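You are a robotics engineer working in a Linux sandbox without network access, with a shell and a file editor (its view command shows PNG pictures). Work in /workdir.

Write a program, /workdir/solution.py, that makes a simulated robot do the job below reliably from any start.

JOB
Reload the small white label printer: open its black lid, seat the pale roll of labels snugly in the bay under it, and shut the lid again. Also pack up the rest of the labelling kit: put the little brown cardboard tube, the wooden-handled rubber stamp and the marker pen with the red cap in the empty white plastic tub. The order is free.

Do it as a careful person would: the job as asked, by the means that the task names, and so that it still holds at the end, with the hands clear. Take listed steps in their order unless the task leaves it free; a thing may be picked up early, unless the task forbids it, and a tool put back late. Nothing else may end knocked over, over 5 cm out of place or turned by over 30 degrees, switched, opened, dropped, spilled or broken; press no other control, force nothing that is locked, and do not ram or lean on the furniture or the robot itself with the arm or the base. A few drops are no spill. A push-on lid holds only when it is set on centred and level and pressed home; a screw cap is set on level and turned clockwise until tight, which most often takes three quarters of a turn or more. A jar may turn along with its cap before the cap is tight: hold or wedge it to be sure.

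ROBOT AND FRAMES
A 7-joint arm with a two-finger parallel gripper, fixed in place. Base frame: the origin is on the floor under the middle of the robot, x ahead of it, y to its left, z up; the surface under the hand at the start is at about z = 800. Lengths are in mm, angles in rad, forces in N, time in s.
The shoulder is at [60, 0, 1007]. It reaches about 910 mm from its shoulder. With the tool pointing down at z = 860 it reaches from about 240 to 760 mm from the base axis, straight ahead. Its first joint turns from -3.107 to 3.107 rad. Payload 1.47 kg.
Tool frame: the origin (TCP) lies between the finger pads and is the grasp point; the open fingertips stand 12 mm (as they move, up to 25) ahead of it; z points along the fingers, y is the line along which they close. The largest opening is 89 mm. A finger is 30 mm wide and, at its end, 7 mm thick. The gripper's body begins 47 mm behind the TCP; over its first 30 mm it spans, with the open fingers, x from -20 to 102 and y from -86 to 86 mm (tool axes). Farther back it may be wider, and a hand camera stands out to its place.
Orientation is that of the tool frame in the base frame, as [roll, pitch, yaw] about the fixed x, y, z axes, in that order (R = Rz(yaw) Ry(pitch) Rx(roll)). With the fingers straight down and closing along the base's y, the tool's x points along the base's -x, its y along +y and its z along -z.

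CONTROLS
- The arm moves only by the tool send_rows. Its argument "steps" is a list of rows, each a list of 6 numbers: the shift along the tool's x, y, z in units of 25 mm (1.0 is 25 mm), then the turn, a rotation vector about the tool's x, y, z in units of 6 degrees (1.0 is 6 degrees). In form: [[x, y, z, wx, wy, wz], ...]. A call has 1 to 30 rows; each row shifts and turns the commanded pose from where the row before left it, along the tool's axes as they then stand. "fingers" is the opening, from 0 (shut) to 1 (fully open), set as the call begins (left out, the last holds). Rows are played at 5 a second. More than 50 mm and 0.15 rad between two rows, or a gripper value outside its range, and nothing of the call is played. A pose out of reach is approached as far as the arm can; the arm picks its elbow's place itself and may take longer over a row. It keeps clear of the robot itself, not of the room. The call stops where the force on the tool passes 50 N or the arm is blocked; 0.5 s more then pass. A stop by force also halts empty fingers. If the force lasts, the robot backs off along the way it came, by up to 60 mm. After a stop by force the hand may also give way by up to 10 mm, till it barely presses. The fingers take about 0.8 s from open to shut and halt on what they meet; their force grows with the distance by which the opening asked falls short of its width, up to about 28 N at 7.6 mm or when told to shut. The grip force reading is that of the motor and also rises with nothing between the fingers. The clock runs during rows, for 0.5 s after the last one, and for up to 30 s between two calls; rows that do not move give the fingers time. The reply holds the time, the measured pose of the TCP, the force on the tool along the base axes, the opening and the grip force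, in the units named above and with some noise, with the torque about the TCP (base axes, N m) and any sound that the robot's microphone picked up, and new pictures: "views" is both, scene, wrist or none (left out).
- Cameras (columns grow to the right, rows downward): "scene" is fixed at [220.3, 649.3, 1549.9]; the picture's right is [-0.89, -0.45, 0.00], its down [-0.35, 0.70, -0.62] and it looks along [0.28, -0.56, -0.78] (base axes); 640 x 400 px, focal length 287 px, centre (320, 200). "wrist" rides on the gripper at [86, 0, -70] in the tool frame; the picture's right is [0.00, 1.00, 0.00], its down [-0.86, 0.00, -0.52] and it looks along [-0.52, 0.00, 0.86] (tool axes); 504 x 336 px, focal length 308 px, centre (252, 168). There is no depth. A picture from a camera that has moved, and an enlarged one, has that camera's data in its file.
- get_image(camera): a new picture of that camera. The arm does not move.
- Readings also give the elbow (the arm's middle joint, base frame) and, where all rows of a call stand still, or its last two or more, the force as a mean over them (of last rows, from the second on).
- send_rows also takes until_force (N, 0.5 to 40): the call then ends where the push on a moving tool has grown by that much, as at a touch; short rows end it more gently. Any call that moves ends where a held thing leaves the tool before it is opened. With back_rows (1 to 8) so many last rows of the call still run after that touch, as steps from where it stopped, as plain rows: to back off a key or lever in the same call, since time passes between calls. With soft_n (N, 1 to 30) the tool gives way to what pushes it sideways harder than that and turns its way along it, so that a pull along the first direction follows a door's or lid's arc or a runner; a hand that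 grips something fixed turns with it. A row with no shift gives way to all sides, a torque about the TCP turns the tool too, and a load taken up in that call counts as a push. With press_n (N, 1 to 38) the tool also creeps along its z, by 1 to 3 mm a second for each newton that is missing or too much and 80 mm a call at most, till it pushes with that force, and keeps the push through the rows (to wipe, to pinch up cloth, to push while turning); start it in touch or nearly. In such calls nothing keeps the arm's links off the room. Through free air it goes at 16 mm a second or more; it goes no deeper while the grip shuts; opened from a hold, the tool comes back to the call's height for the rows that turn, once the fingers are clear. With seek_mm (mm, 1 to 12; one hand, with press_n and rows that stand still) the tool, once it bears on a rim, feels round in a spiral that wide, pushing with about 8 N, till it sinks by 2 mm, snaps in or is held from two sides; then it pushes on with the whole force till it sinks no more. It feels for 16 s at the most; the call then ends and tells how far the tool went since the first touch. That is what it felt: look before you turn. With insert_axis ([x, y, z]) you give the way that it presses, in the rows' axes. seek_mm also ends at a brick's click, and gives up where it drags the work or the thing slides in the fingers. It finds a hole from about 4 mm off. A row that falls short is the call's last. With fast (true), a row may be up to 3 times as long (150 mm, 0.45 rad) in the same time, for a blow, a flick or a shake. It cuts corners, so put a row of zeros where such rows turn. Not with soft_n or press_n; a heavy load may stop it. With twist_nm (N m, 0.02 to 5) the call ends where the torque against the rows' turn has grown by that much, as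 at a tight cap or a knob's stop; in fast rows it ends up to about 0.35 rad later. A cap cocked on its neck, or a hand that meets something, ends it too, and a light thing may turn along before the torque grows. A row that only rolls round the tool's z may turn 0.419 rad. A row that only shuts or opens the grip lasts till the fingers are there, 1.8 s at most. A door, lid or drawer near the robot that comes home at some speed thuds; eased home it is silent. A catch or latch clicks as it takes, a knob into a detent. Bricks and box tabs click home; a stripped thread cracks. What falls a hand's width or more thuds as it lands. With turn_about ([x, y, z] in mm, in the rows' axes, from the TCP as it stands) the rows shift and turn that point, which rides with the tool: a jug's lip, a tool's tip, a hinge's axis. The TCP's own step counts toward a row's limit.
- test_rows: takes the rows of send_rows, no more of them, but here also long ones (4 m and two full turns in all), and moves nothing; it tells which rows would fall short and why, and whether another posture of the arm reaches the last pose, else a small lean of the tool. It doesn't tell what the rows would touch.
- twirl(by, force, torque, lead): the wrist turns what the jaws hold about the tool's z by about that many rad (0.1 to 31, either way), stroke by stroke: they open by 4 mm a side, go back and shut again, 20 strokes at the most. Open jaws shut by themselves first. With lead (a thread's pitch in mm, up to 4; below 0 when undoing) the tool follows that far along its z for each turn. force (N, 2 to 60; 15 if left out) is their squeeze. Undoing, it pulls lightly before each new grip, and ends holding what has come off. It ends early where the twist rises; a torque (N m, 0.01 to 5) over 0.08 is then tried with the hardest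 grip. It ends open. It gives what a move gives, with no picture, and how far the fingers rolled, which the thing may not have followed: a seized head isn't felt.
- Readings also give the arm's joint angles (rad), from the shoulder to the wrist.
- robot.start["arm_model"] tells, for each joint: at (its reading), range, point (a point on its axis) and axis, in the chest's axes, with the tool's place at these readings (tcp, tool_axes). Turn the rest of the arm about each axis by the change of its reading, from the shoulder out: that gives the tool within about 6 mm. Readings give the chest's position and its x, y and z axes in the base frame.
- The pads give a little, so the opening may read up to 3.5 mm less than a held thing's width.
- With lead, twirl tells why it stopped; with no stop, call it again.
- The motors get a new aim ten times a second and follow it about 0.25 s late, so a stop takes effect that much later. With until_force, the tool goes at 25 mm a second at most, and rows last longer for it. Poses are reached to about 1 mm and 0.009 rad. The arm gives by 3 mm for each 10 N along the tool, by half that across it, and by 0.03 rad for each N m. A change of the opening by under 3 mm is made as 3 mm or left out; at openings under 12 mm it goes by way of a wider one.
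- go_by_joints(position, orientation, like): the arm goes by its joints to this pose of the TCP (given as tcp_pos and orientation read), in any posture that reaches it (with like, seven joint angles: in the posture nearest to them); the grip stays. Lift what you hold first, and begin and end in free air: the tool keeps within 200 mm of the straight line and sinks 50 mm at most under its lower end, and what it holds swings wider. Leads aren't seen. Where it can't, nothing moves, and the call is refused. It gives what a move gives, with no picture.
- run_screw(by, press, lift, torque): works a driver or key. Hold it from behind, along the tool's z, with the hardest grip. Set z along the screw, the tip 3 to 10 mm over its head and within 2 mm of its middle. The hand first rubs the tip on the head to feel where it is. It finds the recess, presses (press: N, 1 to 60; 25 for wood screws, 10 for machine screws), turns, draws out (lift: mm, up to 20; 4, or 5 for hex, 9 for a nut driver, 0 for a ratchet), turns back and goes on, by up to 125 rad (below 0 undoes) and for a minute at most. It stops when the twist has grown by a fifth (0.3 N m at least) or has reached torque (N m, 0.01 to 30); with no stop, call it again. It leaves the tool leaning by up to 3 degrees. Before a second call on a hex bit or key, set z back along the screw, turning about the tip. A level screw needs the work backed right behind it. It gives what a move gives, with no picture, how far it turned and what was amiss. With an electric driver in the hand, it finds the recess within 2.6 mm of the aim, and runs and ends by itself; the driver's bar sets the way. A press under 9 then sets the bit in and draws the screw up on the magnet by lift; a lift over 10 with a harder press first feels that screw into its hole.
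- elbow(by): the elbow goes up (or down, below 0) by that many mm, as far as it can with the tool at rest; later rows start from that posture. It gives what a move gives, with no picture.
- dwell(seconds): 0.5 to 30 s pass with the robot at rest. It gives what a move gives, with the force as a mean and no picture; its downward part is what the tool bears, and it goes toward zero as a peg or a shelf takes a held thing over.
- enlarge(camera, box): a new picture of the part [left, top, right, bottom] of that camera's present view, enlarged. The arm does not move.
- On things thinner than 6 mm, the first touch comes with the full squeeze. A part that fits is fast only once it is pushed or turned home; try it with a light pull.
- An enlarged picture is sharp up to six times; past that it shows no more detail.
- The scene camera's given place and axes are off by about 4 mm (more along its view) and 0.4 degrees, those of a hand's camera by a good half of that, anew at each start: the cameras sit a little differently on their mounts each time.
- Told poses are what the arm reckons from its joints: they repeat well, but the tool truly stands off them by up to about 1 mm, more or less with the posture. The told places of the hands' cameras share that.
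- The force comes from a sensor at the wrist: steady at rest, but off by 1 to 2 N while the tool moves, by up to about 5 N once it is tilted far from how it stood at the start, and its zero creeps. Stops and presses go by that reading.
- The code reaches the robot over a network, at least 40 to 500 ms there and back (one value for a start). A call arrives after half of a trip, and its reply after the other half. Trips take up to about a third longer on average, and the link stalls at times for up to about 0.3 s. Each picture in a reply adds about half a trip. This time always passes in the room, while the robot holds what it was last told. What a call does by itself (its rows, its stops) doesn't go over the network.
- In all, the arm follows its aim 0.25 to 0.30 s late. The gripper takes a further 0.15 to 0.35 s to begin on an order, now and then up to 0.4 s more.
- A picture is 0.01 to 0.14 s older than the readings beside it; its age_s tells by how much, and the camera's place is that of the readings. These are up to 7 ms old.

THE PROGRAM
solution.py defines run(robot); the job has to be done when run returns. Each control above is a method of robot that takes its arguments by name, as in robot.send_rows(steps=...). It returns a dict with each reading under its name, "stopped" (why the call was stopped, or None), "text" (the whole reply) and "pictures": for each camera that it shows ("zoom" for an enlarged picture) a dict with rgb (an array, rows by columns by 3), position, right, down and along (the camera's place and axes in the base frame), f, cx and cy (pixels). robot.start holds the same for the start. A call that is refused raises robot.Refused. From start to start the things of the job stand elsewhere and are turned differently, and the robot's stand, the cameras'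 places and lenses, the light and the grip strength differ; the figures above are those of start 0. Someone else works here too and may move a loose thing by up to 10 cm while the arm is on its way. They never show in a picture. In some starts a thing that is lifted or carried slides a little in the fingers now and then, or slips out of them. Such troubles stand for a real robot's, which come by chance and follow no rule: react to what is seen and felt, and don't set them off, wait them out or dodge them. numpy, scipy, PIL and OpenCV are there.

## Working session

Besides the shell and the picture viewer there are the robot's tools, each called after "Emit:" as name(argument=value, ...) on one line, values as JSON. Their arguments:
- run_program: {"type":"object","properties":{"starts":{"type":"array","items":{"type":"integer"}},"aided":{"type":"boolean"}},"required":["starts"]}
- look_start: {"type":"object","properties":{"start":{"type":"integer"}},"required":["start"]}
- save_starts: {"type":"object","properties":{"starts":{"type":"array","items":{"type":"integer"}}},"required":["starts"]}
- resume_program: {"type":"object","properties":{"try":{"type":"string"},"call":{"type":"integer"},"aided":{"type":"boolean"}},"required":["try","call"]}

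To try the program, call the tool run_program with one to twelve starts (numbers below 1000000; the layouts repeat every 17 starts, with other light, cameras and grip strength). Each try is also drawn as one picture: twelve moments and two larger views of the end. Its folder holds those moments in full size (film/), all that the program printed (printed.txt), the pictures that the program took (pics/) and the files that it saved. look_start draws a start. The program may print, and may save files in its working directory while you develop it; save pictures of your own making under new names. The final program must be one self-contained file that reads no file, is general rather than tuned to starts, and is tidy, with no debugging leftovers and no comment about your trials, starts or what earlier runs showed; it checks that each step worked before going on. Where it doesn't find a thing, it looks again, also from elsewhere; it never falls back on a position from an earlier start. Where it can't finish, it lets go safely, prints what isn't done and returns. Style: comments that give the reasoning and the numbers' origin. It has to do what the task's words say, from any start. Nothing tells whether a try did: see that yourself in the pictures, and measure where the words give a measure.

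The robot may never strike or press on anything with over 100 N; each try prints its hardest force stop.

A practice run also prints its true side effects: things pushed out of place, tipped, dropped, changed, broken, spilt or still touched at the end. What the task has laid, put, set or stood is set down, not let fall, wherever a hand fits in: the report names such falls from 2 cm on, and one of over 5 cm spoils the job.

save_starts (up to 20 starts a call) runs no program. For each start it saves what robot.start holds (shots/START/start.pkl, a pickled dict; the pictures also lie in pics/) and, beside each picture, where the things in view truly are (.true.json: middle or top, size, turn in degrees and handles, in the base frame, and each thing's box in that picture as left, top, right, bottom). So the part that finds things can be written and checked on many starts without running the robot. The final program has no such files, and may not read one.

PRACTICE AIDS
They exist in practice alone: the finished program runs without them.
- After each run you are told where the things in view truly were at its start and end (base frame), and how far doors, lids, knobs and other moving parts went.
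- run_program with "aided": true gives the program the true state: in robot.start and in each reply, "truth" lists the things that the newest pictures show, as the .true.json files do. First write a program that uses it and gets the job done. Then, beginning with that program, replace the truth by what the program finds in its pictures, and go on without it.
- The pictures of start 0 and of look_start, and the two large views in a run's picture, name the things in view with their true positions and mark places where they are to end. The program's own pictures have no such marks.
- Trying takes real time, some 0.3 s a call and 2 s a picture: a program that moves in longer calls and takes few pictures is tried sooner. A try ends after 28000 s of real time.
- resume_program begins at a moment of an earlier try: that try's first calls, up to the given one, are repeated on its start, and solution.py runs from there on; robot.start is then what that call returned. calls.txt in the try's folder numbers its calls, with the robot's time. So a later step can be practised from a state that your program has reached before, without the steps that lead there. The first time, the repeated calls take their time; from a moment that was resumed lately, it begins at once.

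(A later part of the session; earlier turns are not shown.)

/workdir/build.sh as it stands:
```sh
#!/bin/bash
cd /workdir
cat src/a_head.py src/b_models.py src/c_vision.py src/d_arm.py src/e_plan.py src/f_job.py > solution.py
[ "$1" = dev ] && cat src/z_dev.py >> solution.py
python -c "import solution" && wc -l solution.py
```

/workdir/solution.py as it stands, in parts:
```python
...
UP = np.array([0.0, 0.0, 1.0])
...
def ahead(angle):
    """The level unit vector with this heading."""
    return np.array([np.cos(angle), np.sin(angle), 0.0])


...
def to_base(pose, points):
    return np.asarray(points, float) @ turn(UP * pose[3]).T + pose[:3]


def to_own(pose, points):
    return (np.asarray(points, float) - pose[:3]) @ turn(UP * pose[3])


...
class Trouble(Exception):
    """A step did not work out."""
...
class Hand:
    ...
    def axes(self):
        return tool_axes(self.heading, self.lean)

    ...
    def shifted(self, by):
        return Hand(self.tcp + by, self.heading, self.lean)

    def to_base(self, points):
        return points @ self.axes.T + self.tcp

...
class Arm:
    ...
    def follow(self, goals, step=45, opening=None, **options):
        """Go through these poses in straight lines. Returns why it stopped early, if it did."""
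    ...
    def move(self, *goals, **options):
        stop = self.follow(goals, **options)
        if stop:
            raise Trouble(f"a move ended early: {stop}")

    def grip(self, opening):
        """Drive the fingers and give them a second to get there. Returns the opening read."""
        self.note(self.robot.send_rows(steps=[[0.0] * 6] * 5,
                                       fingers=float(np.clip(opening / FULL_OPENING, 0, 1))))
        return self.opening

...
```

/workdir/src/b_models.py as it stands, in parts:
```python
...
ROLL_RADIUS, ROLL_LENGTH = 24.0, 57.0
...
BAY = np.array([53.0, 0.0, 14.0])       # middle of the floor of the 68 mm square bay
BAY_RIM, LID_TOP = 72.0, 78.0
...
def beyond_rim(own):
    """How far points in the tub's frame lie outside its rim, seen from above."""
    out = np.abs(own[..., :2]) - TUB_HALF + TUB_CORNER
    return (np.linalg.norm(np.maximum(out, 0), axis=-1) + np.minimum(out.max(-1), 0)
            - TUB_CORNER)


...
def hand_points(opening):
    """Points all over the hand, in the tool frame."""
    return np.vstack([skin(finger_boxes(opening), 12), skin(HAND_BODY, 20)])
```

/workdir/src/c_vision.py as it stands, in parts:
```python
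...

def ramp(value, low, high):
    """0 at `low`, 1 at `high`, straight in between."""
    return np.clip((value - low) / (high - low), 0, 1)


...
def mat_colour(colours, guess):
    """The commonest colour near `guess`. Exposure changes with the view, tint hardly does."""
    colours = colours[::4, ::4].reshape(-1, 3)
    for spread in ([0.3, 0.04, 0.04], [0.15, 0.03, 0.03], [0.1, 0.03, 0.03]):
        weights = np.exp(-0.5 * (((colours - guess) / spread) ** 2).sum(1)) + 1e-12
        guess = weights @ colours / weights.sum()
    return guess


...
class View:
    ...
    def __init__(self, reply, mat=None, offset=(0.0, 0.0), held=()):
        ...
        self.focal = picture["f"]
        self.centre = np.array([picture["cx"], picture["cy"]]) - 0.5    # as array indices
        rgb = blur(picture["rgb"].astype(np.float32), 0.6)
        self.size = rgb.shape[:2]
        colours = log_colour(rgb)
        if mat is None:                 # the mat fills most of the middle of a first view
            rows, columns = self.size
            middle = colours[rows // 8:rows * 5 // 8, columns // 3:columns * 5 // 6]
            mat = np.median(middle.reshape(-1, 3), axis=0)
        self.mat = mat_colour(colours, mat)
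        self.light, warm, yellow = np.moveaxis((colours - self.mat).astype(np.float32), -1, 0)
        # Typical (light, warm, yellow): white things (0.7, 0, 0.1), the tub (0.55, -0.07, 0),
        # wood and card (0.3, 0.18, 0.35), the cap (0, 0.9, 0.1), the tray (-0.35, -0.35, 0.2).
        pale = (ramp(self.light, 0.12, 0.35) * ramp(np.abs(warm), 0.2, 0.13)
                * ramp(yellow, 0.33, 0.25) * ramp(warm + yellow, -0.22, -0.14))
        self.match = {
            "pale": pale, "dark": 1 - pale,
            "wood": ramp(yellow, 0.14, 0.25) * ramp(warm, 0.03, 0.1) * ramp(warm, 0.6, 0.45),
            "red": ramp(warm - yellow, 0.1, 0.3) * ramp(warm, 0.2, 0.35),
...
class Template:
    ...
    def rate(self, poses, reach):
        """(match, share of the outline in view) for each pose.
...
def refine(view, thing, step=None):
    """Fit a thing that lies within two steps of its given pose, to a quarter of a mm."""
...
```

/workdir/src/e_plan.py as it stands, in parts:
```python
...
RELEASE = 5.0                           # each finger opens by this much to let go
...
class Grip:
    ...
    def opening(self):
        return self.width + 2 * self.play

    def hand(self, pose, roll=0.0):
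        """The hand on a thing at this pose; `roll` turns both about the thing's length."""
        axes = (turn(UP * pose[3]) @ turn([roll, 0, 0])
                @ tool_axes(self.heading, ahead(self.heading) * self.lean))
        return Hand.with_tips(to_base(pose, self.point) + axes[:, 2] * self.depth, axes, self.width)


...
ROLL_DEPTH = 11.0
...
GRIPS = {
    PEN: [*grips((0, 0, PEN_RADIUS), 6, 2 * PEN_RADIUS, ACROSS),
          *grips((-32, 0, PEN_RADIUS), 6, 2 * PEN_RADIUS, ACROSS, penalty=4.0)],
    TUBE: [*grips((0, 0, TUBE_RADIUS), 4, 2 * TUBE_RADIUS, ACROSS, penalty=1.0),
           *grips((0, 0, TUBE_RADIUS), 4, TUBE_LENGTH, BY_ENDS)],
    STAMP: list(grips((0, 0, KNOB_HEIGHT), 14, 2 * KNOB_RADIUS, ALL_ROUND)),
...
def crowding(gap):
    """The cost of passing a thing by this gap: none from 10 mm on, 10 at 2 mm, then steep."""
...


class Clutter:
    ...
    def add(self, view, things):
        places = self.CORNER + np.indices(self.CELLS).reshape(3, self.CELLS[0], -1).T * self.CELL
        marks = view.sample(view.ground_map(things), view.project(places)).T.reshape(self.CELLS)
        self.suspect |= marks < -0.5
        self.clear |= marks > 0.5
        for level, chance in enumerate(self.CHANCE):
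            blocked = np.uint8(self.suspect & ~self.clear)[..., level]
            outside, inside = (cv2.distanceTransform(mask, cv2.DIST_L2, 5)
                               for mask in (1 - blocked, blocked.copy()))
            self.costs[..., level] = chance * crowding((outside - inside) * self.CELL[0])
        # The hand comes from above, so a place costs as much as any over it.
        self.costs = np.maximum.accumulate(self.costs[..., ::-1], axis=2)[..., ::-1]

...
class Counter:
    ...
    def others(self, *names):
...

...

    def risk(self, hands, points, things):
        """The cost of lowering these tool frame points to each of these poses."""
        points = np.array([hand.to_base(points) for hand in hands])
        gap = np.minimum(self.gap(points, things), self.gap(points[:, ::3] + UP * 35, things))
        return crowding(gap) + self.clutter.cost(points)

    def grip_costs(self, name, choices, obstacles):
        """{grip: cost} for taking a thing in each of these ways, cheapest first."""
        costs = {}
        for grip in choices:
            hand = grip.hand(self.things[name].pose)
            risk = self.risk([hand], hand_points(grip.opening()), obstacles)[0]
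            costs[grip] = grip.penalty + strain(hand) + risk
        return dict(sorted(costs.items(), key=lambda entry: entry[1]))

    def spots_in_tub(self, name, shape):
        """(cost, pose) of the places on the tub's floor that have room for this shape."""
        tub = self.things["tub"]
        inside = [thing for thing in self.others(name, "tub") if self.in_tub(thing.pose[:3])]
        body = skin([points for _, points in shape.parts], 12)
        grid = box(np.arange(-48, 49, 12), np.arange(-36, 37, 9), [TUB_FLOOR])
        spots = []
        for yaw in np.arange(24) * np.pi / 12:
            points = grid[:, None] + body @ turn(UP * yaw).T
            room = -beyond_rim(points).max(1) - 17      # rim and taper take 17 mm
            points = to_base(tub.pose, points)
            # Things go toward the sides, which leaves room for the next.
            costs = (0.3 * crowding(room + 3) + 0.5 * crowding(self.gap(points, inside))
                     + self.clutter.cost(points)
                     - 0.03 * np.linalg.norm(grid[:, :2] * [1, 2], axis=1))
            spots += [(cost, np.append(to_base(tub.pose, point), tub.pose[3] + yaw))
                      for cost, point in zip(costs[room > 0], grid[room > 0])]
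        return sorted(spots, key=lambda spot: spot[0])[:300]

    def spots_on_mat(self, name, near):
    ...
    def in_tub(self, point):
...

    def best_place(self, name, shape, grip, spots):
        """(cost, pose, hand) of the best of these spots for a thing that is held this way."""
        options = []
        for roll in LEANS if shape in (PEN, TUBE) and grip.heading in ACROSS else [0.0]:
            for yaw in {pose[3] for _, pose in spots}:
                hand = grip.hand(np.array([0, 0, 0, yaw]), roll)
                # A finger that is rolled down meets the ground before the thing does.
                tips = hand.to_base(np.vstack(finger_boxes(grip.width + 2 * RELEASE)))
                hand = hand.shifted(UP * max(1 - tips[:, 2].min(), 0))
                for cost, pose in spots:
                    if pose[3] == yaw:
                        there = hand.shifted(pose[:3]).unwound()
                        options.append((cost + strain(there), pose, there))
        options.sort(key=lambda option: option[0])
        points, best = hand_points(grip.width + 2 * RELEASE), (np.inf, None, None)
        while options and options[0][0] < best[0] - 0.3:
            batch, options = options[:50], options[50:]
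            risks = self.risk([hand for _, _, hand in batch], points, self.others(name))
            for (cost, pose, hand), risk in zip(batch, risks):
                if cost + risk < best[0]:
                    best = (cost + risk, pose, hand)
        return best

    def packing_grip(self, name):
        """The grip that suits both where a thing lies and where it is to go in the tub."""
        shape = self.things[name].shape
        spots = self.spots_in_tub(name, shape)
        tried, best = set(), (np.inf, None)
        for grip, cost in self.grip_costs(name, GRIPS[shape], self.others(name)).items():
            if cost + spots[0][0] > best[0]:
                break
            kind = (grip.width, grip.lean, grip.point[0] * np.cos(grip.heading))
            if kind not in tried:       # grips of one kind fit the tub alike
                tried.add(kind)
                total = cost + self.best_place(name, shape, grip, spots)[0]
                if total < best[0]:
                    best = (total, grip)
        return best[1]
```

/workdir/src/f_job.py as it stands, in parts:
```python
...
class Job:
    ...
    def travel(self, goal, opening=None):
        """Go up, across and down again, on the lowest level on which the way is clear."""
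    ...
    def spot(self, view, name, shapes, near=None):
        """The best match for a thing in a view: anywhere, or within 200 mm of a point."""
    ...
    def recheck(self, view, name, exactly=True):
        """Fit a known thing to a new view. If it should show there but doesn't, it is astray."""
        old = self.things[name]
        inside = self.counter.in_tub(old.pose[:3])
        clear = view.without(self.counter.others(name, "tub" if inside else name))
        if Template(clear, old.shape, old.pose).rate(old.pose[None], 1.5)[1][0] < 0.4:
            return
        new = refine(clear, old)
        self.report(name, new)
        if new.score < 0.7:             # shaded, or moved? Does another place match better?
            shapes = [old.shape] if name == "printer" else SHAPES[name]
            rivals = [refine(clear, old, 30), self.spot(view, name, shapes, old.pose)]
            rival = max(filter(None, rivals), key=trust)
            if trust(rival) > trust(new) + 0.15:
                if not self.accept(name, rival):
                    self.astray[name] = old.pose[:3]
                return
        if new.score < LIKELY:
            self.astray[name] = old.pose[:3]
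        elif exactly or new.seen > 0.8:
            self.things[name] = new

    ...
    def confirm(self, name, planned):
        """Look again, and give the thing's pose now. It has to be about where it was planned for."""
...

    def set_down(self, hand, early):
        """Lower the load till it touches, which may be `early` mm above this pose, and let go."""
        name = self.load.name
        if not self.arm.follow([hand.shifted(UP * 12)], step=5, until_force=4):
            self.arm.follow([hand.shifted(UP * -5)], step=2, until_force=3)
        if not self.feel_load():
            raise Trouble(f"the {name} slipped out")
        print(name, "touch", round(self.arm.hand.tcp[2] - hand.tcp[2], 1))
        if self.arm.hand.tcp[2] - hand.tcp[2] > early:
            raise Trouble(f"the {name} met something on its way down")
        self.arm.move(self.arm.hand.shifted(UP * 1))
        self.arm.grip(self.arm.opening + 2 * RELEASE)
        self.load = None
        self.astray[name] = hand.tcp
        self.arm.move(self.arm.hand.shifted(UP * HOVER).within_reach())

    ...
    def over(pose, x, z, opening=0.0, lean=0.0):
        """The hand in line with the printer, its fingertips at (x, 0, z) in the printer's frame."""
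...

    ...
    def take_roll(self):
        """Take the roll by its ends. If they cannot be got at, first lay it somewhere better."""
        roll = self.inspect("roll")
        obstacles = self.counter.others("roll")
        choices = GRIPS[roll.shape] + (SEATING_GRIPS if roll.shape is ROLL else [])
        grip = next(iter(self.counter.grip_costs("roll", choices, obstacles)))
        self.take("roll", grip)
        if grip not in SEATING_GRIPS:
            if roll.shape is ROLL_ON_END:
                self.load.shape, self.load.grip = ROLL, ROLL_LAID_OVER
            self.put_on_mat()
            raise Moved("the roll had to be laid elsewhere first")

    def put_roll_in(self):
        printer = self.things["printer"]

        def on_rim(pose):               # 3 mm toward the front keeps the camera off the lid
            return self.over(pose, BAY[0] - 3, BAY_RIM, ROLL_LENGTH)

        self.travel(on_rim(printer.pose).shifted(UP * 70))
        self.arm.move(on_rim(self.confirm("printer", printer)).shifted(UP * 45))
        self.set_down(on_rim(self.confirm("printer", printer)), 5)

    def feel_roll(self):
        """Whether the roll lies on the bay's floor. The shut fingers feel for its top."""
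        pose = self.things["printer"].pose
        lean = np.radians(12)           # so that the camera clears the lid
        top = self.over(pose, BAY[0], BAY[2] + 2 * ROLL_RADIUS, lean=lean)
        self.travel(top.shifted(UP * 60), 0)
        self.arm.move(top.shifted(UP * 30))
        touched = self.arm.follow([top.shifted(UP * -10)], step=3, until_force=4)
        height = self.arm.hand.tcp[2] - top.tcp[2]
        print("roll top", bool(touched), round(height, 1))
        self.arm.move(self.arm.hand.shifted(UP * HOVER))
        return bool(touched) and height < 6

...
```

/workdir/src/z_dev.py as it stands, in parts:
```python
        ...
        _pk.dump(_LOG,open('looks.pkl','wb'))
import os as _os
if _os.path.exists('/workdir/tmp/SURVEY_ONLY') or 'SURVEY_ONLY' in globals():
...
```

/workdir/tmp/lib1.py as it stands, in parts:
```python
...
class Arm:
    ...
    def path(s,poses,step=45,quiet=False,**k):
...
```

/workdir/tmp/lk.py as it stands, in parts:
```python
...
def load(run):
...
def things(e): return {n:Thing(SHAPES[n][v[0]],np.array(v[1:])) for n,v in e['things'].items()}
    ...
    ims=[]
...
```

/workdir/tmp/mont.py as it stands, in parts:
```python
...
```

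```bash
cd /workdir && grep -A3 "LOOK 3[4-8]" runs/016_start22/log.txt | grep "LOOK\|FIT" | cut -c1-120; python - <<'E'
import sys; sys.path.insert(0,'/workdir/tmp')
from lk import *
L=load('016')
for i,e in enumerate(L):
    if i%2==0: r=e['reply']; print(i,np.round(r['tcp_pos']),np.round(r['elbow']),np.round(r['joint angles'],1))
E
cd tmp; python mont.py 016:34,35,36,38,14,20 -o
```

```text
LOOK 34 mat [ 4.75 -0.02 -0.08] in hand [ 1.1 -0.4 34.2]
   FIT printer [2] 0.43 seen 0.49 [469.3 102.4 800.    0.3] err 0.3 -9.6 9.2
LOOK 35 mat [ 4.71 -0.02 -0.08] in hand [ 1.  -0.2 34.5]
   FIT printer [2] 0.65 seen 0.58 [466.4 112.1 800.    0.1] err -2.6 0.1 0.4
LOOK 36 mat [ 4.7  -0.02 -0.08] 
   FIT printer [2] 0.93 seen 1.00 [469.8 112.9 800.    0.1] err 0.8 0.9 0.1
LOOK 37 mat [ 4.68 -0.02 -0.08] 
   FIT printer [2] 0.94 seen 1.00 [469.1 112.7 800.    0.1] err 0.1 0.7 -0.1
LOOK 38 mat [ 4.68 -0.02 -0.08] 
   FIT printer [2] 0.74 seen 0.88 [467.5 112.9 800.    0.1] err -1.5 0.9 0.0
   FIT tub [0] 0.49 seen 0.44 [650.4  88.  800.    0. ] err -25.6 0.0 -0.7
   FIT pen [0] 0.82 seen 0.50 [672.9  92.2 804.    3.7] err -1.1 0.2 1.2
0 [ 363.  220. 1156.] [ -54.  -78. 1271.] [ 0.6 -0.7  0.1  2.2 -0.3  1.2  0.8]
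2 [ 603.  420. 1155.] [ 207.  114. 1239.] [ 0.6  0.5  0.4  1.  -0.6  1.3  0.9]
4 [ 623.  -40. 1155.] [  81.   -4. 1304.] [-0.  -0.1 -0.1  1.8  0.1  0.9 -0.1]
6 [471.  70. 996.] [  55.  -51. 1300.] [ 0.7 -0.3 -0.7  2.2  0.4  1.1 -1.8]
8 [ 644.   83. 1046.] [ 116.   10. 1299.] [ 0.4  0.  -0.2  2.  -0.2  0.6  0.3]
10 [354. 542. 938.] [ 205.  143. 1223.] [ 0.6  0.6  0.6  1.4 -0.4  1.2 -0.7]
12 [680.  86. 942.] [ 262.   12. 1226.] [ 0.   0.6  0.2  1.3 -0.1  1.2 -0.3]
14 [ 641.   87. 1045.] [ 115.    9. 1299.] [ 0.   0.   0.1  2.  -0.2  0.6  0.3]
16 [607. 206. 937.] [ 218.   46. 1255.] [ 0.2  0.4  0.1  1.6 -0.1  1.1  2.6]
18 [722.  71. 945.] [ 243.  -10. 1241.] [-0.2  0.5  0.4  1.6 -0.6  0.9 -0.5]
20 [ 644.   86. 1046.] [ 116.    8. 1299.] [-0.3  0.   0.4  2.  -0.2  0.6  0.3]
22 [437. 476. 982.] [ 246.   94. 1220.] [ 0.3  0.7  1.   1.3 -0.5  1.4  1.2]
24 [640. 107. 988.] [ 257.  -80. 1215.] [-0.6  0.7  1.2  1.4 -0.7  1.4 -0.5]
26 [ 636.   89. 1046.] [ 116.  -23. 1298.] [-1.4  0.1  1.6  2.  -0.4  0.6  0.4]
28 [ 480.  112. 1017.] [  45. -151. 1263.] [-1.9  0.6  2.3  2.4 -0.8  0.9  0.8]
30 [ 484.  113. 1047.] [ -54.   81. 1270.] [-0.4 -0.6  0.6  2.5  0.5  0.7 -0.2]
32 [480. 288. 968.] [ 1.740e+02 -1.000e+00  1.282e+03] [-0.4  0.3  1.2  1.9 -0.3  1.2  0.6]
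34 [519. 118. 964.] [ 119.    4. 1299.] [-0.9  0.   1.1  2.  -0.   1.1  0.2]
36 [ 482.  114. 1046.] [ -57.   79. 1269.] [-0.4 -0.6  0.6  2.5  0.5  0.7 -0.2]
38 [ 606.  126. 1009.] [ 210.  -33. 1262.] [-0.5  0.4  0.9  1.5 -0.3  1.3  0.3]
40 [ 640.   87. 1045.] [ 113.    8. 1300.] [-0.7  0.   0.8  2.  -0.2  0.6  0.3]
```

View /workdir/tmp/a.png

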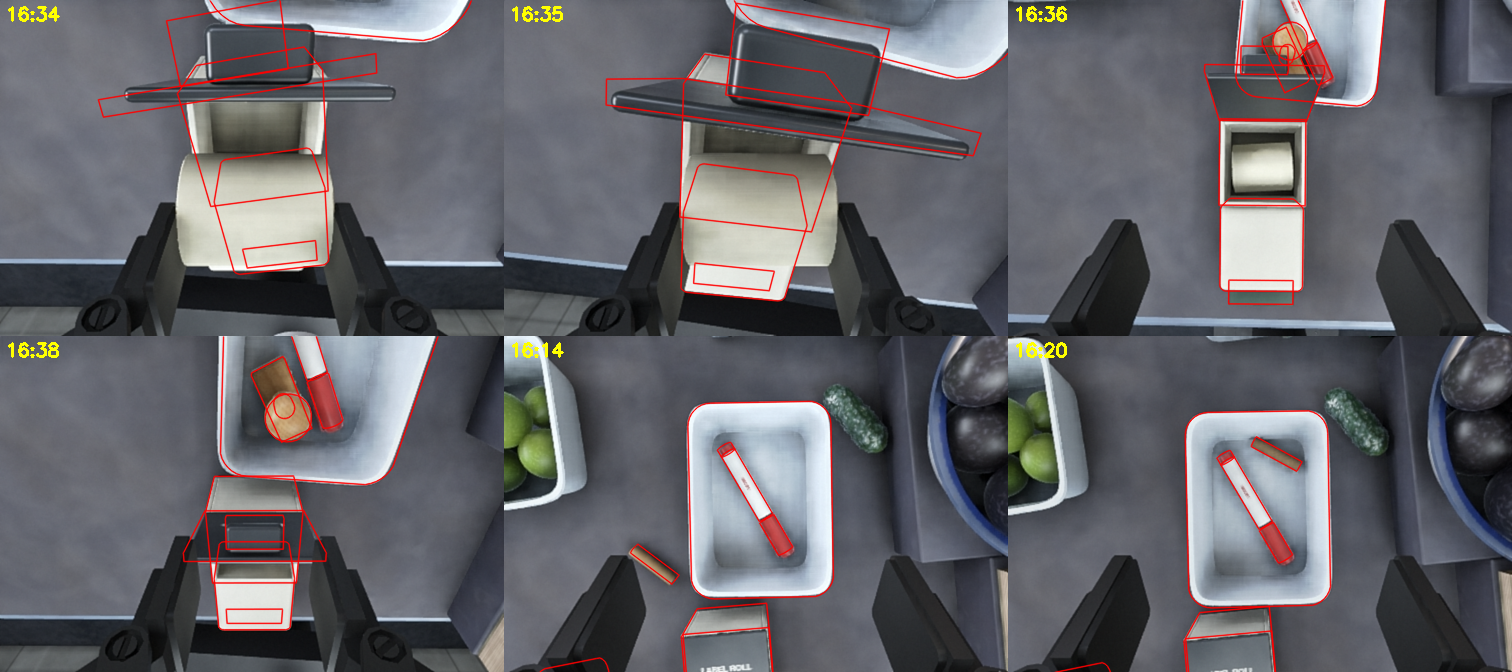

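```bash
cd /workdir && sed -n '/LOOK 17/,/LOOK 20/p' runs/016_start22/log.txt | cut -c1-150 | sed 's/ q\[.*\]//'; cd tmp; python mont.py 016:17,18,19 -o
```

```text
LOOK 17 mat [ 4.67 -0.02 -0.07] 
   FIT tube [0] 0.94 seen 1.00 [609.6 207.2 800.    0.9] err 2.6 2.2 0.1
t101.8 tcp[609.5 207.1 826.5] h-127 l[0. 0.] F[-0.2, -0.2, -0.7] w33.6 g0.1 
t104.2 tcp[609.4 207.1 826.4] h-127 l[0. 0.] F[0.4, -0.1, -0.1] w11.9 g20.4 
t105.9 tcp[609.9 207.5 856.5] h-127 l[-0. -0.] F[0.0, 0.2, -0.4] w11.9 g21.1 
t113.1 tcp[721.2  72.3 975.4] h61 l[ 21. -12.] F[-0.2, 0.2, 0.4] w11.9 g20.8 
t114.8 tcp[721.7  71.1 944.8] h61 l[ 21. -12.] F[0.3, 0.2, -0.2] w11.9 g20.8 
t116.4 tcp[721.6  71.2 944.6] h61 l[ 21. -12.] F[0.3, 0.2, -0.2] w11.9 g20.5 
LOOK 18 mat [ 4.56 -0.03 -0.09] in hand [ 3.  -0.3 20.2]
   FIT tub [0] 0.89 seen 0.44 [680.9  85.2 800.    0. ] err -0.1 -0.8 1.2
t118.2 tcp[721.6  72.8 900.5] h61 l[ 21. -12.] F[0.1, 0.0, 0.1] w11.9 g20.9 
t119.8 tcp[721.6  72.7 899.2] h61 l[ 21. -12.] F[0.3, 0.1, -0.3] w11.9 g21.0 
LOOK 19 mat [ 4.82 -0.09 -0.09] in hand [ 3.6 -0.4 19.7]
t122.8 tcp[721.6  72.5 848.1] h61 l[ 21. -11.] F[0.3, 0.1, 0.0] w11.9 g21.1 
t125.3 tcp[721.9  72.7 831.3] h61 l[ 21. -12.] F[0.3, -0.1, 1.8] w11.9 g20.9 
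t126.2 tcp[721.7  72.8 831.3] h61 l[ 21. -12.] F[0.4, -0.1, 1.3] w11.9 g20.4 
t128.2 tcp[722.   73.2 833.4] h61 l[ 22. -12.] F[0.0, 0.2, 2.7] w22.0 g0.1 
t130.3 tcp[721.8  72.9 941.1] h61 l[ 21. -12.] F[0.3, 0.5, -0.2] w22.0 g0.0 
t134.8 tcp[ 644.4   85.7 1045. ] h-0 l[31. -0.] F[0.3, -0.3, -0.5] w88.7 g0.1 
t135.7 tcp[ 643.7   85.9 1046. ] h-0 l[31. -0.] F[0.4, -0.3, 0.0] w88.7 g0.1 
LOOK 20 mat [ 4.56 -0.02 -0.08] 
```

View /workdir/tmp/a.png

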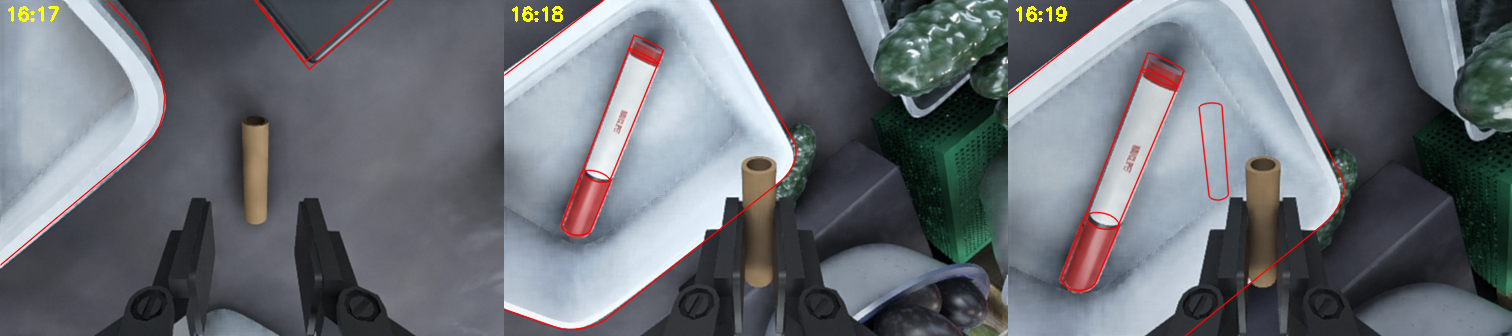

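```bash
cd /workdir && python - <<'E'
def sub(f,a,b):
    s=open(f).read(); assert s.count(a)==1,(f,a); open(f,'w').write(s.replace(a,b))
B,C,P,J='src/b_models.py','src/c_vision.py','src/e_plan.py','src/f_job.py'
sub(C,'''    """The commonest colour near `guess`. Exposure changes with the view, tint hardly does."""''','''    """The commonest colour near `guess`."""''')
sub(C,'''            mat = np.median(middle.reshape(-1, 3), axis=0)
        self.mat = mat_colour(colours, mat)
''','''            mat = mat_colour(colours, np.median(middle.reshape(-1, 3), axis=0))
        # Exposure changes a little with the view, tint hardly does.
        self.mat = mat + np.clip(mat_colour(colours, mat) - mat, -MAT_DRIFT, MAT_DRIFT)
''')
sub(C,'''def ramp(value''','''MAT_DRIFT = np.array([0.15, 0.015, 0.015])


def ramp(value''')
sub(J,'''.rate(old.pose[None], 1.5)[1][0] < 0.4:
            return
        new = refine(clear, old)
''','''.rate(old.pose[None], 1.5)[1][0] < (0.25 if exactly else 0.6):
            return
        new = refine(clear, old, 3)
''')
sub(J,'''        self.arm.move(self.arm.hand.shifted(UP * 1))
''','''        # Where the hand is tilted sideways, the lower finger sinks as it opens.
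        self.arm.move(self.arm.hand.shifted(UP * (1 + RELEASE * abs(hand.axes[2, 1]))))
''')
sub(J,'''    def set_down(self, hand, early):
        """Lower the load till it touches, which may be `early` mm above this pose, and let go."""
        name = self.load.name
        if not self.arm.follow([hand.shifted(UP * 12)], step=5, until_force=4):
            self.arm.follow([hand.shifted(UP * -5)], step=2, until_force=3)
''','''    def set_down(self, hand, early):
        """Lower the load till it touches, which may be `early` mm above this pose, and let go."""
        name = self.load.name
        touched = (self.arm.follow([hand.shifted(UP * 12)], step=5, until_force=4)
                   or self.arm.follow([hand.shifted(UP * -12)], step=2, until_force=3))
''')
sub(J,'''        if self.arm.hand.tcp[2] - hand.tcp[2] > early:
            raise Trouble(f"the {name} met something on its way down")
''','''        if not touched or self.arm.hand.tcp[2] - hand.tcp[2] > early:
            raise Trouble(f"the {name} did not touch down where it should")
''')
s=open(J).read()
a=s.index("    def put_roll_in"); b=s.index("    def feel_roll")
s=s[:a]+'''    def put_roll_in(self):
        """Lower the roll into the bay till the fingertips stand on its rim, and let go."""
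        printer = self.things["printer"]
        # 3 mm toward the front keeps the camera off the lid.
        on_rim = self.over(printer.pose, BAY[0] - 3, BAY_RIM, ROLL_LENGTH)
        above = on_rim.shifted(UP * (2 * ROLL_RADIUS - ROLL_DEPTH + 18))
        # From over the bay the roll would hide the printer, so the last look is from beside it.
        side = np.sign(to_own(printer.pose, self.arm.hand.tcp)[1])
        self.travel(above.shifted(100 * side * ahead(printer.pose[3] + np.pi / 2)))
        self.confirm("printer", printer)
        self.arm.move(above, step=25)
        self.set_down(on_rim, 5)

'''+s[b:]
open(J,'w').write(s)
sub(P,'''        for level, chance in enumerate(self.CHANCE):
            blocked = np.uint8(self.suspect & ~self.clear)[..., level]
            outside, inside = (cv2.distanceTransform(mask, cv2.DIST_L2, 5)
                               for mask in (1 - blocked, blocked.copy()))
            self.costs[..., level] = chance * crowding((outside - inside) * self.CELL[0])
''','''        # Nothing is thinner than three cells, or hangs out by more than 70 mm from its foot.
        blocked = ndimage.binary_opening(self.suspect & ~self.clear, np.ones((3, 3, 1)))
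        blocked &= ndimage.distance_transform_edt(~blocked[..., :1], self.CELL) < 70
        for level, chance in enumerate(self.CHANCE):
            outside, inside = (ndimage.distance_transform_edt(mask, self.CELL[0])
                               for mask in (~blocked[..., level], blocked[..., level]))
            self.costs[..., level] = chance * crowding(outside - inside)
''')
sub(P,'''    def risk(self, hands, points, things):
        """The cost of lowering these tool frame points to each of these poses."""
        points = np.array([hand.to_base(points) for hand in hands])
        gap = np.minimum(self.gap(points, things), self.gap(points[:, ::3] + UP * 35, things))
        return crowding(gap) + self.clutter.cost(points)

    def grip_costs(self, name, choices, obstacles):''','''    def risk(self, name, points):
        """The cost of lowering each set of points, which belong to a thing or its hand, to here."""
        packed = [thing for thing in self.others(name, "tub") if self.in_tub(thing.pose[:3])]
        rest = [thing for thing in self.others(name) if thing not in packed]
        gap = np.minimum(self.gap(points, rest), self.gap(points[:, ::3] + UP * 35, rest))
        # To touch what already lies in the tub does little harm.
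        return (crowding(gap) + 0.3 * np.minimum(crowding(self.gap(points, packed)), 25)
                + self.clutter.cost(points))

    def grip_costs(self, name, choices):''')
sub(P,"            risk = self.risk([hand], hand_points(grip.opening()), obstacles)[0]\n","            risk = self.risk(name, hand.to_base(hand_points(grip.opening()))[None])[0]\n")
sub(P,'''        inside = [thing for thing in self.others(name, "tub") if self.in_tub(thing.pose[:3])]
''','')
sub(P,'''            room = -beyond_rim(points).max(1) - 17      # rim and taper take 17 mm
            points = to_base(tub.pose, points)
            # Things go toward the sides, which leaves room for the next.
            costs = (0.3 * crowding(room + 3) + 0.5 * crowding(self.gap(points, inside))
                     + self.clutter.cost(points)
                     - 0.03 * np.linalg.norm(grid[:, :2] * [1, 2], axis=1))
            spots += [(cost, np.append(to_base(tub.pose, point), tub.pose[3] + yaw))
                      for cost, point in zip(costs[room > 0], grid[room > 0])]
        return sorted(spots, key=lambda spot: spot[0])[:300]
''','''            fits = beyond_rim(points).max(1) < -17      # rim and taper take 17 mm
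            # Things go toward the sides, which leaves room for the next.
            costs = (self.risk(name, to_base(tub.pose, points[fits]))
                     - 0.03 * np.linalg.norm(grid[fits, :2] * [1, 2], axis=1))
            spots += [(cost, np.append(to_base(tub.pose, point), tub.pose[3] + yaw))
                      for cost, point in zip(costs, grid[fits])]
        return sorted(spots, key=lambda spot: spot[0])[:400]
''')
sub(P,"            risks = self.risk([hand for _, _, hand in batch], points, self.others(name))\n","            risks = self.risk(name, np.array([hand.to_base(points) for _, _, hand in batch]))\n")
sub(P,"self.grip_costs(name, GRIPS[shape], self.others(name))","self.grip_costs(name, GRIPS[shape])")
sub(J,'''        obstacles = self.counter.others("roll")
''','')
sub(J,'"roll", choices, obstacles)','"roll", choices)')
E
cp src/z_dev.py tmp/z_keep.py; ./build.sh dev && sed -i 's/^import os as _os/SURVEY_ONLY=1\nimport os as _os/' solution.py
```

```text
1373 solution.py
```

Emit:
run_program(starts=[17,19,21,23,26,27,28,29], aided=true)

```text
start 17: the program ran to its end; ended at 63 s after 27 calls; force stops 0; side effects: none; picture: runs/017_start17/film.png
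truly, at the start (base frame, mm): label roll lid middle [436.0, -33.0, 876.0], turned to -0.0 degrees (shut 0.0, open 105.0); label roll middle [321.0, 138.0, 824.0], turned -111.0 degrees; spent roll core middle [541.0, -10.0, 806.0], turned 85.0 degrees; empty white tub middle [691.0, -128.0, 830.0], turned 86.0 degrees; rubber stamp middle [528.0, 367.0, 839.0], turned 121.0 degrees; marker pen middle [422.0, 123.0, 809.0], turned 88.0 degrees; label printer middle [386.0, -29.0, 836.0], turned -94.0 degrees
truly, at the end (base frame, mm): label roll lid middle [436.0, -33.0, 876.0], turned to -0.0 degrees (shut 0.0, open 105.0); label roll middle [321.0, 138.0, 824.0], turned -111.0 degrees; spent roll core middle [541.0, -10.0, 806.0], turned 85.0 degrees; empty white tub middle [691.0, -128.0, 830.0], turned 86.0 degrees; rubber stamp middle [528.0, 367.0, 839.0], turned 121.0 degrees; marker pen middle [422.0, 123.0, 809.0], turned 88.0 degrees; label printer middle [386.0, -29.0, 836.0], turned -94.0 degrees; lime middle [667.0, 182.0, 828.0], turned -146.0 degrees; lime middle [675.0, 124.0, 829.0], turned 169.0 degrees; lime middle [675.0, 234.0, 831.0], turned 97.0 degrees; lime middle [708.0, 151.0, 856.0], turned -173.0 degrees; lime middle [704.0, 200.0, 853.0], turned -53.0 degrees; lime tub middle [700.0, 180.0, 835.0], turned 89.0 degrees; avocado middle [671.0, 353.0, 835.0], turned -11.0 degrees; lime middle [729.0, 177.0, 824.0], turned 94.0 degrees; lime middle [730.0, 238.0, 831.0], turned 160.0 degrees
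truly, parts that move: label roll lid turns from 0 (shut) to 105 (open) degrees: -0 at the start, -0 to -0 on the way, -0 at the end; water mister trigger turns from 0 (shut) to 20 (open) degrees: -0 at the start, -0 to -0 on the way, -0 at the end

start 19: the program ran to its end; ended at 62 s after 27 calls; force stops 0; side effects: none; picture: runs/017_start19/film.png
truly, at the start (base frame, mm): label roll lid middle [475.0, -25.0, 876.0], turned to -0.0 degrees (shut 0.0, open 105.0); label roll middle [591.0, 136.0, 824.0], turned -57.0 degrees; spent roll core middle [768.0, 27.0, 806.0], turned 24.0 degrees; empty white tub middle [725.0, -133.0, 830.0], turned 83.0 degrees; rubber stamp middle [496.0, 180.0, 839.0], turned -5.0 degrees; marker pen middle [519.0, 249.0, 809.0], turned -1.0 degrees; label printer middle [426.0, -20.0, 836.0], turned -97.0 degrees
truly, at the end (base frame, mm): label roll lid middle [475.0, -25.0, 876.0], turned to -0.0 degrees (shut 0.0, open 105.0); label roll middle [591.0, 136.0, 824.0], turned -57.0 degrees; spent roll core middle [768.0, 27.0, 806.0], turned 24.0 degrees; empty white tub middle [725.0, -133.0, 830.0], turned 83.0 degrees; rubber stamp middle [496.0, 180.0, 839.0], turned -5.0 degrees; marker pen middle [519.0, 249.0, 809.0], turned -1.0 degrees; lime middle [721.0, 119.0, 829.0], turned 166.0 degrees; lime middle [716.0, 178.0, 828.0], turned -148.0 degrees; lime middle [755.0, 145.0, 856.0], turned -176.0 degrees; lime middle [754.0, 194.0, 853.0], turned -56.0 degrees; lime middle [727.0, 230.0, 831.0], turned 94.0 degrees; label printer middle [426.0, -20.0, 836.0], turned -97.0 degrees; lime tub middle [749.0, 175.0, 835.0], turned 86.0 degrees; lime middle [772.0, 117.0, 823.0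], turned 140.0 degrees; lime middle [782.0, 231.0, 831.0], turned 157.0 degrees; avocado middle [729.0, 349.0, 835.0], turned -14.0 degrees
truly, parts that move: label roll lid turns from 0 (shut) to 105 (open) degrees: -0 at the start, -0 to -0 on the way, -0 at the end; water mister trigger turns from 0 (shut) to 20 (open) degrees: -0 at the start, -0 to -0 on the way, -0 at the end

start 21: the program ran to its end; ended at 78 s after 38 calls; force stops 0; side effects: none; picture: runs/017_start21/film.png
truly, at the start (base frame, mm): label roll lid middle [525.0, 95.0, 876.0], turned to -0.0 degrees (shut 0.0, open 105.0); label roll middle [485.0, 183.0, 824.0], turned 170.0 degrees; spent roll core middle [622.0, 171.0, 806.0], turned 38.0 degrees; empty white tub middle [787.0, 21.0, 830.0], turned 91.0 degrees; rubber stamp middle [400.0, 191.0, 839.0], turned -178.0 degrees; marker pen middle [434.0, 347.0, 809.0], turned 22.0 degrees; label printer middle [476.0, 95.0, 836.0], turned -89.0 degrees
truly, at the end (base frame, mm): label roll lid middle [525.0, 95.0, 876.0], turned to -0.0 degrees (shut 0.0, open 105.0); label roll middle [485.0, 183.0, 824.0], turned 170.0 degrees; spent roll core middle [622.0, 171.0, 806.0], turned 38.0 degrees; empty white tub middle [787.0, 21.0, 830.0], turned 91.0 degrees; rubber stamp middle [400.0, 191.0, 839.0], turned -178.0 degrees; marker pen middle [434.0, 347.0, 809.0], turned 22.0 degrees; label printer middle [476.0, 95.0, 836.0], turned -89.0 degrees; lime middle [751.0, 271.0, 829.0], turned 174.0 degrees; lime middle [738.0, 328.0, 828.0], turned -141.0 degrees; avocado middle [668.0, -133.0, 942.0], turned -137.0 degrees; lime middle [781.0, 300.0, 856.0], turned -168.0 degrees; avocado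 middle [709.0, -133.0, 977.0], turned 81.0 degrees; lime middle [742.0, 381.0, 831.0], turned 102.0 degrees; lime middle [774.0, 349.0, 853.0], turned -49.0 degrees; avocado middle [718.0, -111.0, 921.0], turned 113.0 degrees; lime tub middle [771.0, 329.0, 835.0], turned 94.0 degrees
truly, parts that move: label roll lid turns from 0 (shut) to 105 (open) degrees: -0 at the start, -0 to -0 on the way, -0 at the end
23 s: a move ended early: stopped in row 7: the arm was blocked (arm near th

start 23: the program ran to its end; ended at 61 s after 27 calls; force stops 0; side effects: none; picture: runs/017_start23/film.png
truly, at the start (base frame, mm): label roll lid middle [458.0, 125.0, 876.0], turned to -0.0 degrees (shut 0.0, open 105.0); label roll middle [330.0, 291.0, 824.0], turned -62.0 degrees; spent roll core middle [519.0, 289.0, 806.0], turned -108.0 degrees; empty white tub middle [727.0, 78.0, 830.0], turned 97.0 degrees; rubber stamp middle [271.0, 420.0, 839.0], turned 163.0 degrees; marker pen middle [488.0, 364.0, 809.0], turned 16.0 degrees; label printer middle [410.0, 119.0, 836.0], turned -83.0 degrees
truly, at the end (base frame, mm): label roll lid middle [458.0, 125.0, 876.0], turned to -0.0 degrees (shut 0.0, open 105.0); label roll middle [330.0, 291.0, 824.0], turned -62.0 degrees; spent roll core middle [519.0, 289.0, 806.0], turned -108.0 degrees; empty white tub middle [727.0, 78.0, 830.0], turned 97.0 degrees; rubber stamp middle [271.0, 420.0, 839.0], turned 163.0 degrees; marker pen middle [488.0, 364.0, 809.0], turned 16.0 degrees; label printer middle [410.0, 119.0, 836.0], turned -83.0 degrees; lime middle [646.0, 379.0, 828.0], turned -135.0 degrees; lime middle [665.0, 323.0, 829.0], turned 180.0 degrees; lime middle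 [644.0, 431.0, 831.0], turned 108.0 degrees; lime middle [692.0, 355.0, 856.0], turned -162.0 degrees; lime middle [680.0, 403.0, 853.0], turned -43.0 degrees; lime tub middle [679.0, 383.0, 835.0], turned 100.0 degrees; lime middle [715.0, 332.0, 823.0], turned 153.0 degrees; lime middle [708.0, 385.0, 824.0], turned 104.0 degrees
truly, parts that move: label roll lid turns from 0 (shut) to 105 (open) degrees: -0 at the start, -0 to -0 on the way, -0 at the end

start 26: the program ran to its end; ended at 66 s after 27 calls; force stops 0; side effects: none; picture: runs/017_start26/film.png
truly, at the start (base frame, mm): label roll lid middle [484.0, 56.0, 876.0], turned to -0.0 degrees (shut 0.0, open 105.0); label roll middle [362.0, 240.0, 824.0], turned -88.0 degrees; spent roll core middle [505.0, -44.0, 806.0], turned -98.0 degrees; empty white tub middle [638.0, 25.0, 830.0], turned 6.0 degrees; rubber stamp middle [472.0, 447.0, 839.0], turned 72.0 degrees; marker pen middle [504.0, 194.0, 809.0], turned 85.0 degrees; water mister middle [423.0, 726.0, 912.0], turned 90.0 degrees; avocado middle [690.0, 458.0, 835.0], turned -7.0 degrees; label printer middle [434.0, 56.0, 836.0], turned -90.0 degrees; lime middle [702.0, 340.0, 831.0], turned 102.0 degrees
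truly, at the end (base frame, mm): label roll lid middle [484.0, 56.0, 876.0], turned to -0.0 degrees (shut 0.0, open 105.0); label roll middle [362.0, 240.0, 824.0], turned -88.0 degrees; spent roll core middle [505.0, -44.0, 806.0], turned -98.0 degrees; empty white tub middle [638.0, 25.0, 830.0], turned 6.0 degrees; rubber stamp middle [472.0, 447.0, 839.0], turned 72.0 degrees; marker pen middle [504.0, 194.0, 809.0], turned 85.0 degrees; label printer middle [434.0, 56.0, 836.0], turned -90.0 degrees; lime middle [699.0, 288.0, 828.0], turned -141.0 degrees; lime middle [711.0, 230.0, 829.0], turned 173.0 degrees; lime middle [702.0, 340.0, 831.0], turned 102.0 degrees; lime middle [741.0, 260.0, 856.0], turned -169.0 degrees; lime middle [734.0, 308.0, 853.0], turned -49.0 degrees; lime tub middle [732.0, 288.0, 835.0], turned 93.0 degrees; avocado middle [690.0, 458.0, 835.0], turned -7.0 degrees
truly, parts that move: label roll lid turns from 0 (shut) to 105 (open) degrees: -0 at the start, -0 to -0 on the way, -0 at the end

start 27: the program ran to its end; ended at 59 s after 27 calls; force stops 0; side effects: none; picture: runs/017_start27/film.png
truly, at the start (base frame, mm): label roll lid middle [501.0, 76.0, 876.0], turned to -0.0 degrees (shut 0.0, open 105.0); label roll middle [359.0, 310.0, 824.0], turned 25.0 degrees; spent roll core middle [522.0, -10.0, 806.0], turned -18.0 degrees; empty white tub middle [762.0, -2.0, 830.0], turned 90.0 degrees; rubber stamp middle [541.0, 244.0, 839.0], turned -137.0 degrees; marker pen middle [498.0, 413.0, 809.0], turned 55.0 degrees; label printer middle [452.0, 76.0, 836.0], turned -90.0 degrees; avocado middle [641.0, -155.0, 942.0], turned -138.0 degrees; avocado middle [682.0, -155.0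, 977.0], turned 80.0 degrees; avocado middle [610.0, -204.0, 953.0], turned 122.0 degrees; avocado middle [729.0, -115.0, 955.0], turned 91.0 degrees; avocado middle [692.0, -134.0, 921.0], turned 113.0 degrees; avocado middle [670.0, -218.0, 955.0], turned 101.0 degrees; avocado middle [721.0, -165.0, 958.0], turned 81.0 degrees; lettuce middle [461.0, -298.0, 920.0], turned 90.0 degrees; avocado middle [638.0, -208.0, 905.0], turned -78.0 degrees
truly, at the end (base frame, mm): label roll lid middle [501.0, 76.0, 876.0], turned to -0.0 degrees (shut 0.0, open 105.0); label roll middle [359.0, 310.0, 824.0], turned 25.0 degrees; spent roll core middle [522.0, -10.0, 806.0], turned -18.0 degrees; empty white tub middle [762.0, -2.0, 830.0], turned 90.0 degrees; rubber stamp middle [541.0, 244.0, 839.0], turned -137.0 degrees; marker pen middle [498.0, 413.0, 809.0], turned 55.0 degrees; label printer middle [452.0, 76.0, 836.0], turned -90.0 degrees; water mister trigger middle [445.0, 715.0, 980.0], turned to -0.0 degrees (shut 0.0, open 20.0); lime middle [718.0, 306.0, 828.0], turned -142.0 degrees; lime middle [722.0, 359.0, 831.0], turned 101.0 degrees; lime middle [754.0, 326.0, 853.0], turned -50.0 degrees; avocado middle [710.0, 477.0, 835.0], turned -7.0 degrees; lime middle [760.0, 277.0, 856.0], turned -169.0 degrees; lime tub middle [751.0, 306.0, 835.0], turned 93.0 degrees
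truly, parts that move: label roll lid turns from 0 (shut) to 105 (open) degrees: -0 at the start, -0 to -0 on the way, -0 at the end; water mister trigger turns from 0 (shut) to 20 (open) degrees: -0 at the start, -0 to -0 on the way, -0 at the end

start 28: the program ran to its end; ended at 63 s after 27 calls; force stops 0; side effects: none; picture: runs/017_start28/film.png
truly, at the start (base frame, mm): label roll lid middle [506.0, 82.0, 876.0], turned to -0.0 degrees (shut 0.0, open 105.0); label roll middle [497.0, 173.0, 824.0], turned -14.0 degrees; spent roll core middle [527.0, 285.0, 806.0], turned 102.0 degrees; empty white tub middle [673.0, 63.0, 830.0], turned -117.0 degrees; rubber stamp middle [367.0, 479.0, 839.0], turned 120.0 degrees; marker pen middle [496.0, 546.0, 809.0], turned 89.0 degrees; lettuce middle [473.0, -292.0, 920.0], turned 91.0 degrees; avocado middle [620.0, -195.0, 953.0], turned 123.0 degrees; avocado middle [651.0, -145.0, 942.0], turned -136.0 degrees; avocado middle [692.0, -145.0, 977.0], turned 81.0 degrees; label printer middle [457.0, 81.0, 836.0], turned -89.0 degrees; avocado middle [680.0, -208.0, 955.0], turned 103.0 degrees; avocado middle [648.0, -199.0, 905.0], turned -77.0 degrees; avocado middle [701.0, -123.0, 921.0], turned 114.0 degrees; avocado middle [730.0, -154.0, 958.0], turned 83.0 degrees; avocado middle [737.0, -104.0, 955.0], turned 92.0 degrees
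truly, at the end (base frame, mm): label roll lid middle [506.0, 82.0, 876.0], turned to -0.0 degrees (shut 0.0, open 105.0); label roll middle [497.0, 173.0, 824.0], turned -14.0 degrees; spent roll core middle [527.0, 285.0, 806.0], turned 102.0 degrees; empty white tub middle [673.0, 63.0, 830.0], turned -117.0 degrees; rubber stamp middle [367.0, 479.0, 839.0], turned 120.0 degrees; marker pen middle [496.0, 546.0, 809.0], turned 89.0 degrees; label printer middle [457.0, 81.0, 836.0], turned -89.0 degrees; dark cucumber middle [575.0, 70.0, 818.0], turned -107.0 degrees; lime middle [731.0, 259.0, 829.0], turned 174.0 degrees; lime middle [718.0, 317.0, 828.0], turned -140.0 degrees; lime middle [761.0, 289.0, 856.0], turned -168.0 degrees; lime middle [753.0, 338.0, 853.0], turned -48.0 degrees; lime middle [721.0, 370.0, 831.0], turned 102.0 degrees; lime tub middle [751.0, 318.0, 835.0], turned 94.0 degrees; avocado middle [692.0, -145.0, 977.0], turned 81.0 degrees; avocado middle [737.0, -104.0, 955.0], turned 92.0 degrees
truly, parts that move: label roll lid turns from 0 (shut) to 105 (open) degrees: -0 at the start, -0 to -0 on the way, -0 at the end

start 29: the program ran to its end; ended at 59 s after 27 calls; force stops 0; side effects: none; picture: runs/017_start29/film.png
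truly, at the start (base frame, mm): label roll lid middle [495.0, 3.0, 876.0], turned to -0.0 degrees (shut 0.0, open 105.0); label roll middle [441.0, 108.0, 824.0], turned 132.0 degrees; spent roll core middle [625.0, 322.0, 806.0], turned 100.0 degrees; empty white tub middle [652.0, -10.0, 830.0], turned 116.0 degrees; rubber stamp middle [347.0, 248.0, 839.0], turned 69.0 degrees; marker pen middle [560.0, 425.0, 809.0], turned 64.0 degrees; label printer middle [446.0, 7.0, 836.0], turned -94.0 degrees
truly, at the end (base frame, mm): label roll lid middle [495.0, 3.0, 876.0], turned to -0.0 degrees (shut 0.0, open 105.0); label roll middle [441.0, 108.0, 824.0], turned 132.0 degrees; spent roll core middle [625.0, 322.0, 806.0], turned 100.0 degrees; empty white tub middle [652.0, -10.0, 830.0], turned 116.0 degrees; rubber stamp middle [347.0, 248.0, 839.0], turned 69.0 degrees; marker pen middle [560.0, 425.0, 809.0], turned 64.0 degrees; label printer middle [446.0, 7.0, 836.0], turned -94.0 degrees; dark cucumber middle [714.0, 110.0, 817.0], turned 178.0 degrees; lime middle [735.0, 158.0, 829.0], turned 169.0 degrees; lime middle [728.0, 217.0, 828.0], turned -146.0 degrees; lime middle [768.0, 185.0, 856.0], turned -173.0 degrees; avocado middle [617.0, -237.0, 942.0], turned -142.0 degrees; lime middle [736.0, 269.0, 831.0], turned 97.0 degrees; lime middle [765.0, 234.0, 853.0], turned -54.0 degrees; lime tub middle [761.0, 215.0, 835.0], turned 89.0 degrees; avocado middle [658.0, -240.0, 977.0], turned 76.0 degrees
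truly, parts that move: label roll lid turns from 0 (shut) to 105 (open) degrees: -0 at the start, -0 to -0 on the way, -0 at the end; water mister trigger turns from 0 (shut) to 20 (open) degrees: -0 at the start, -0 to -0 on the way, -0 at the end
```

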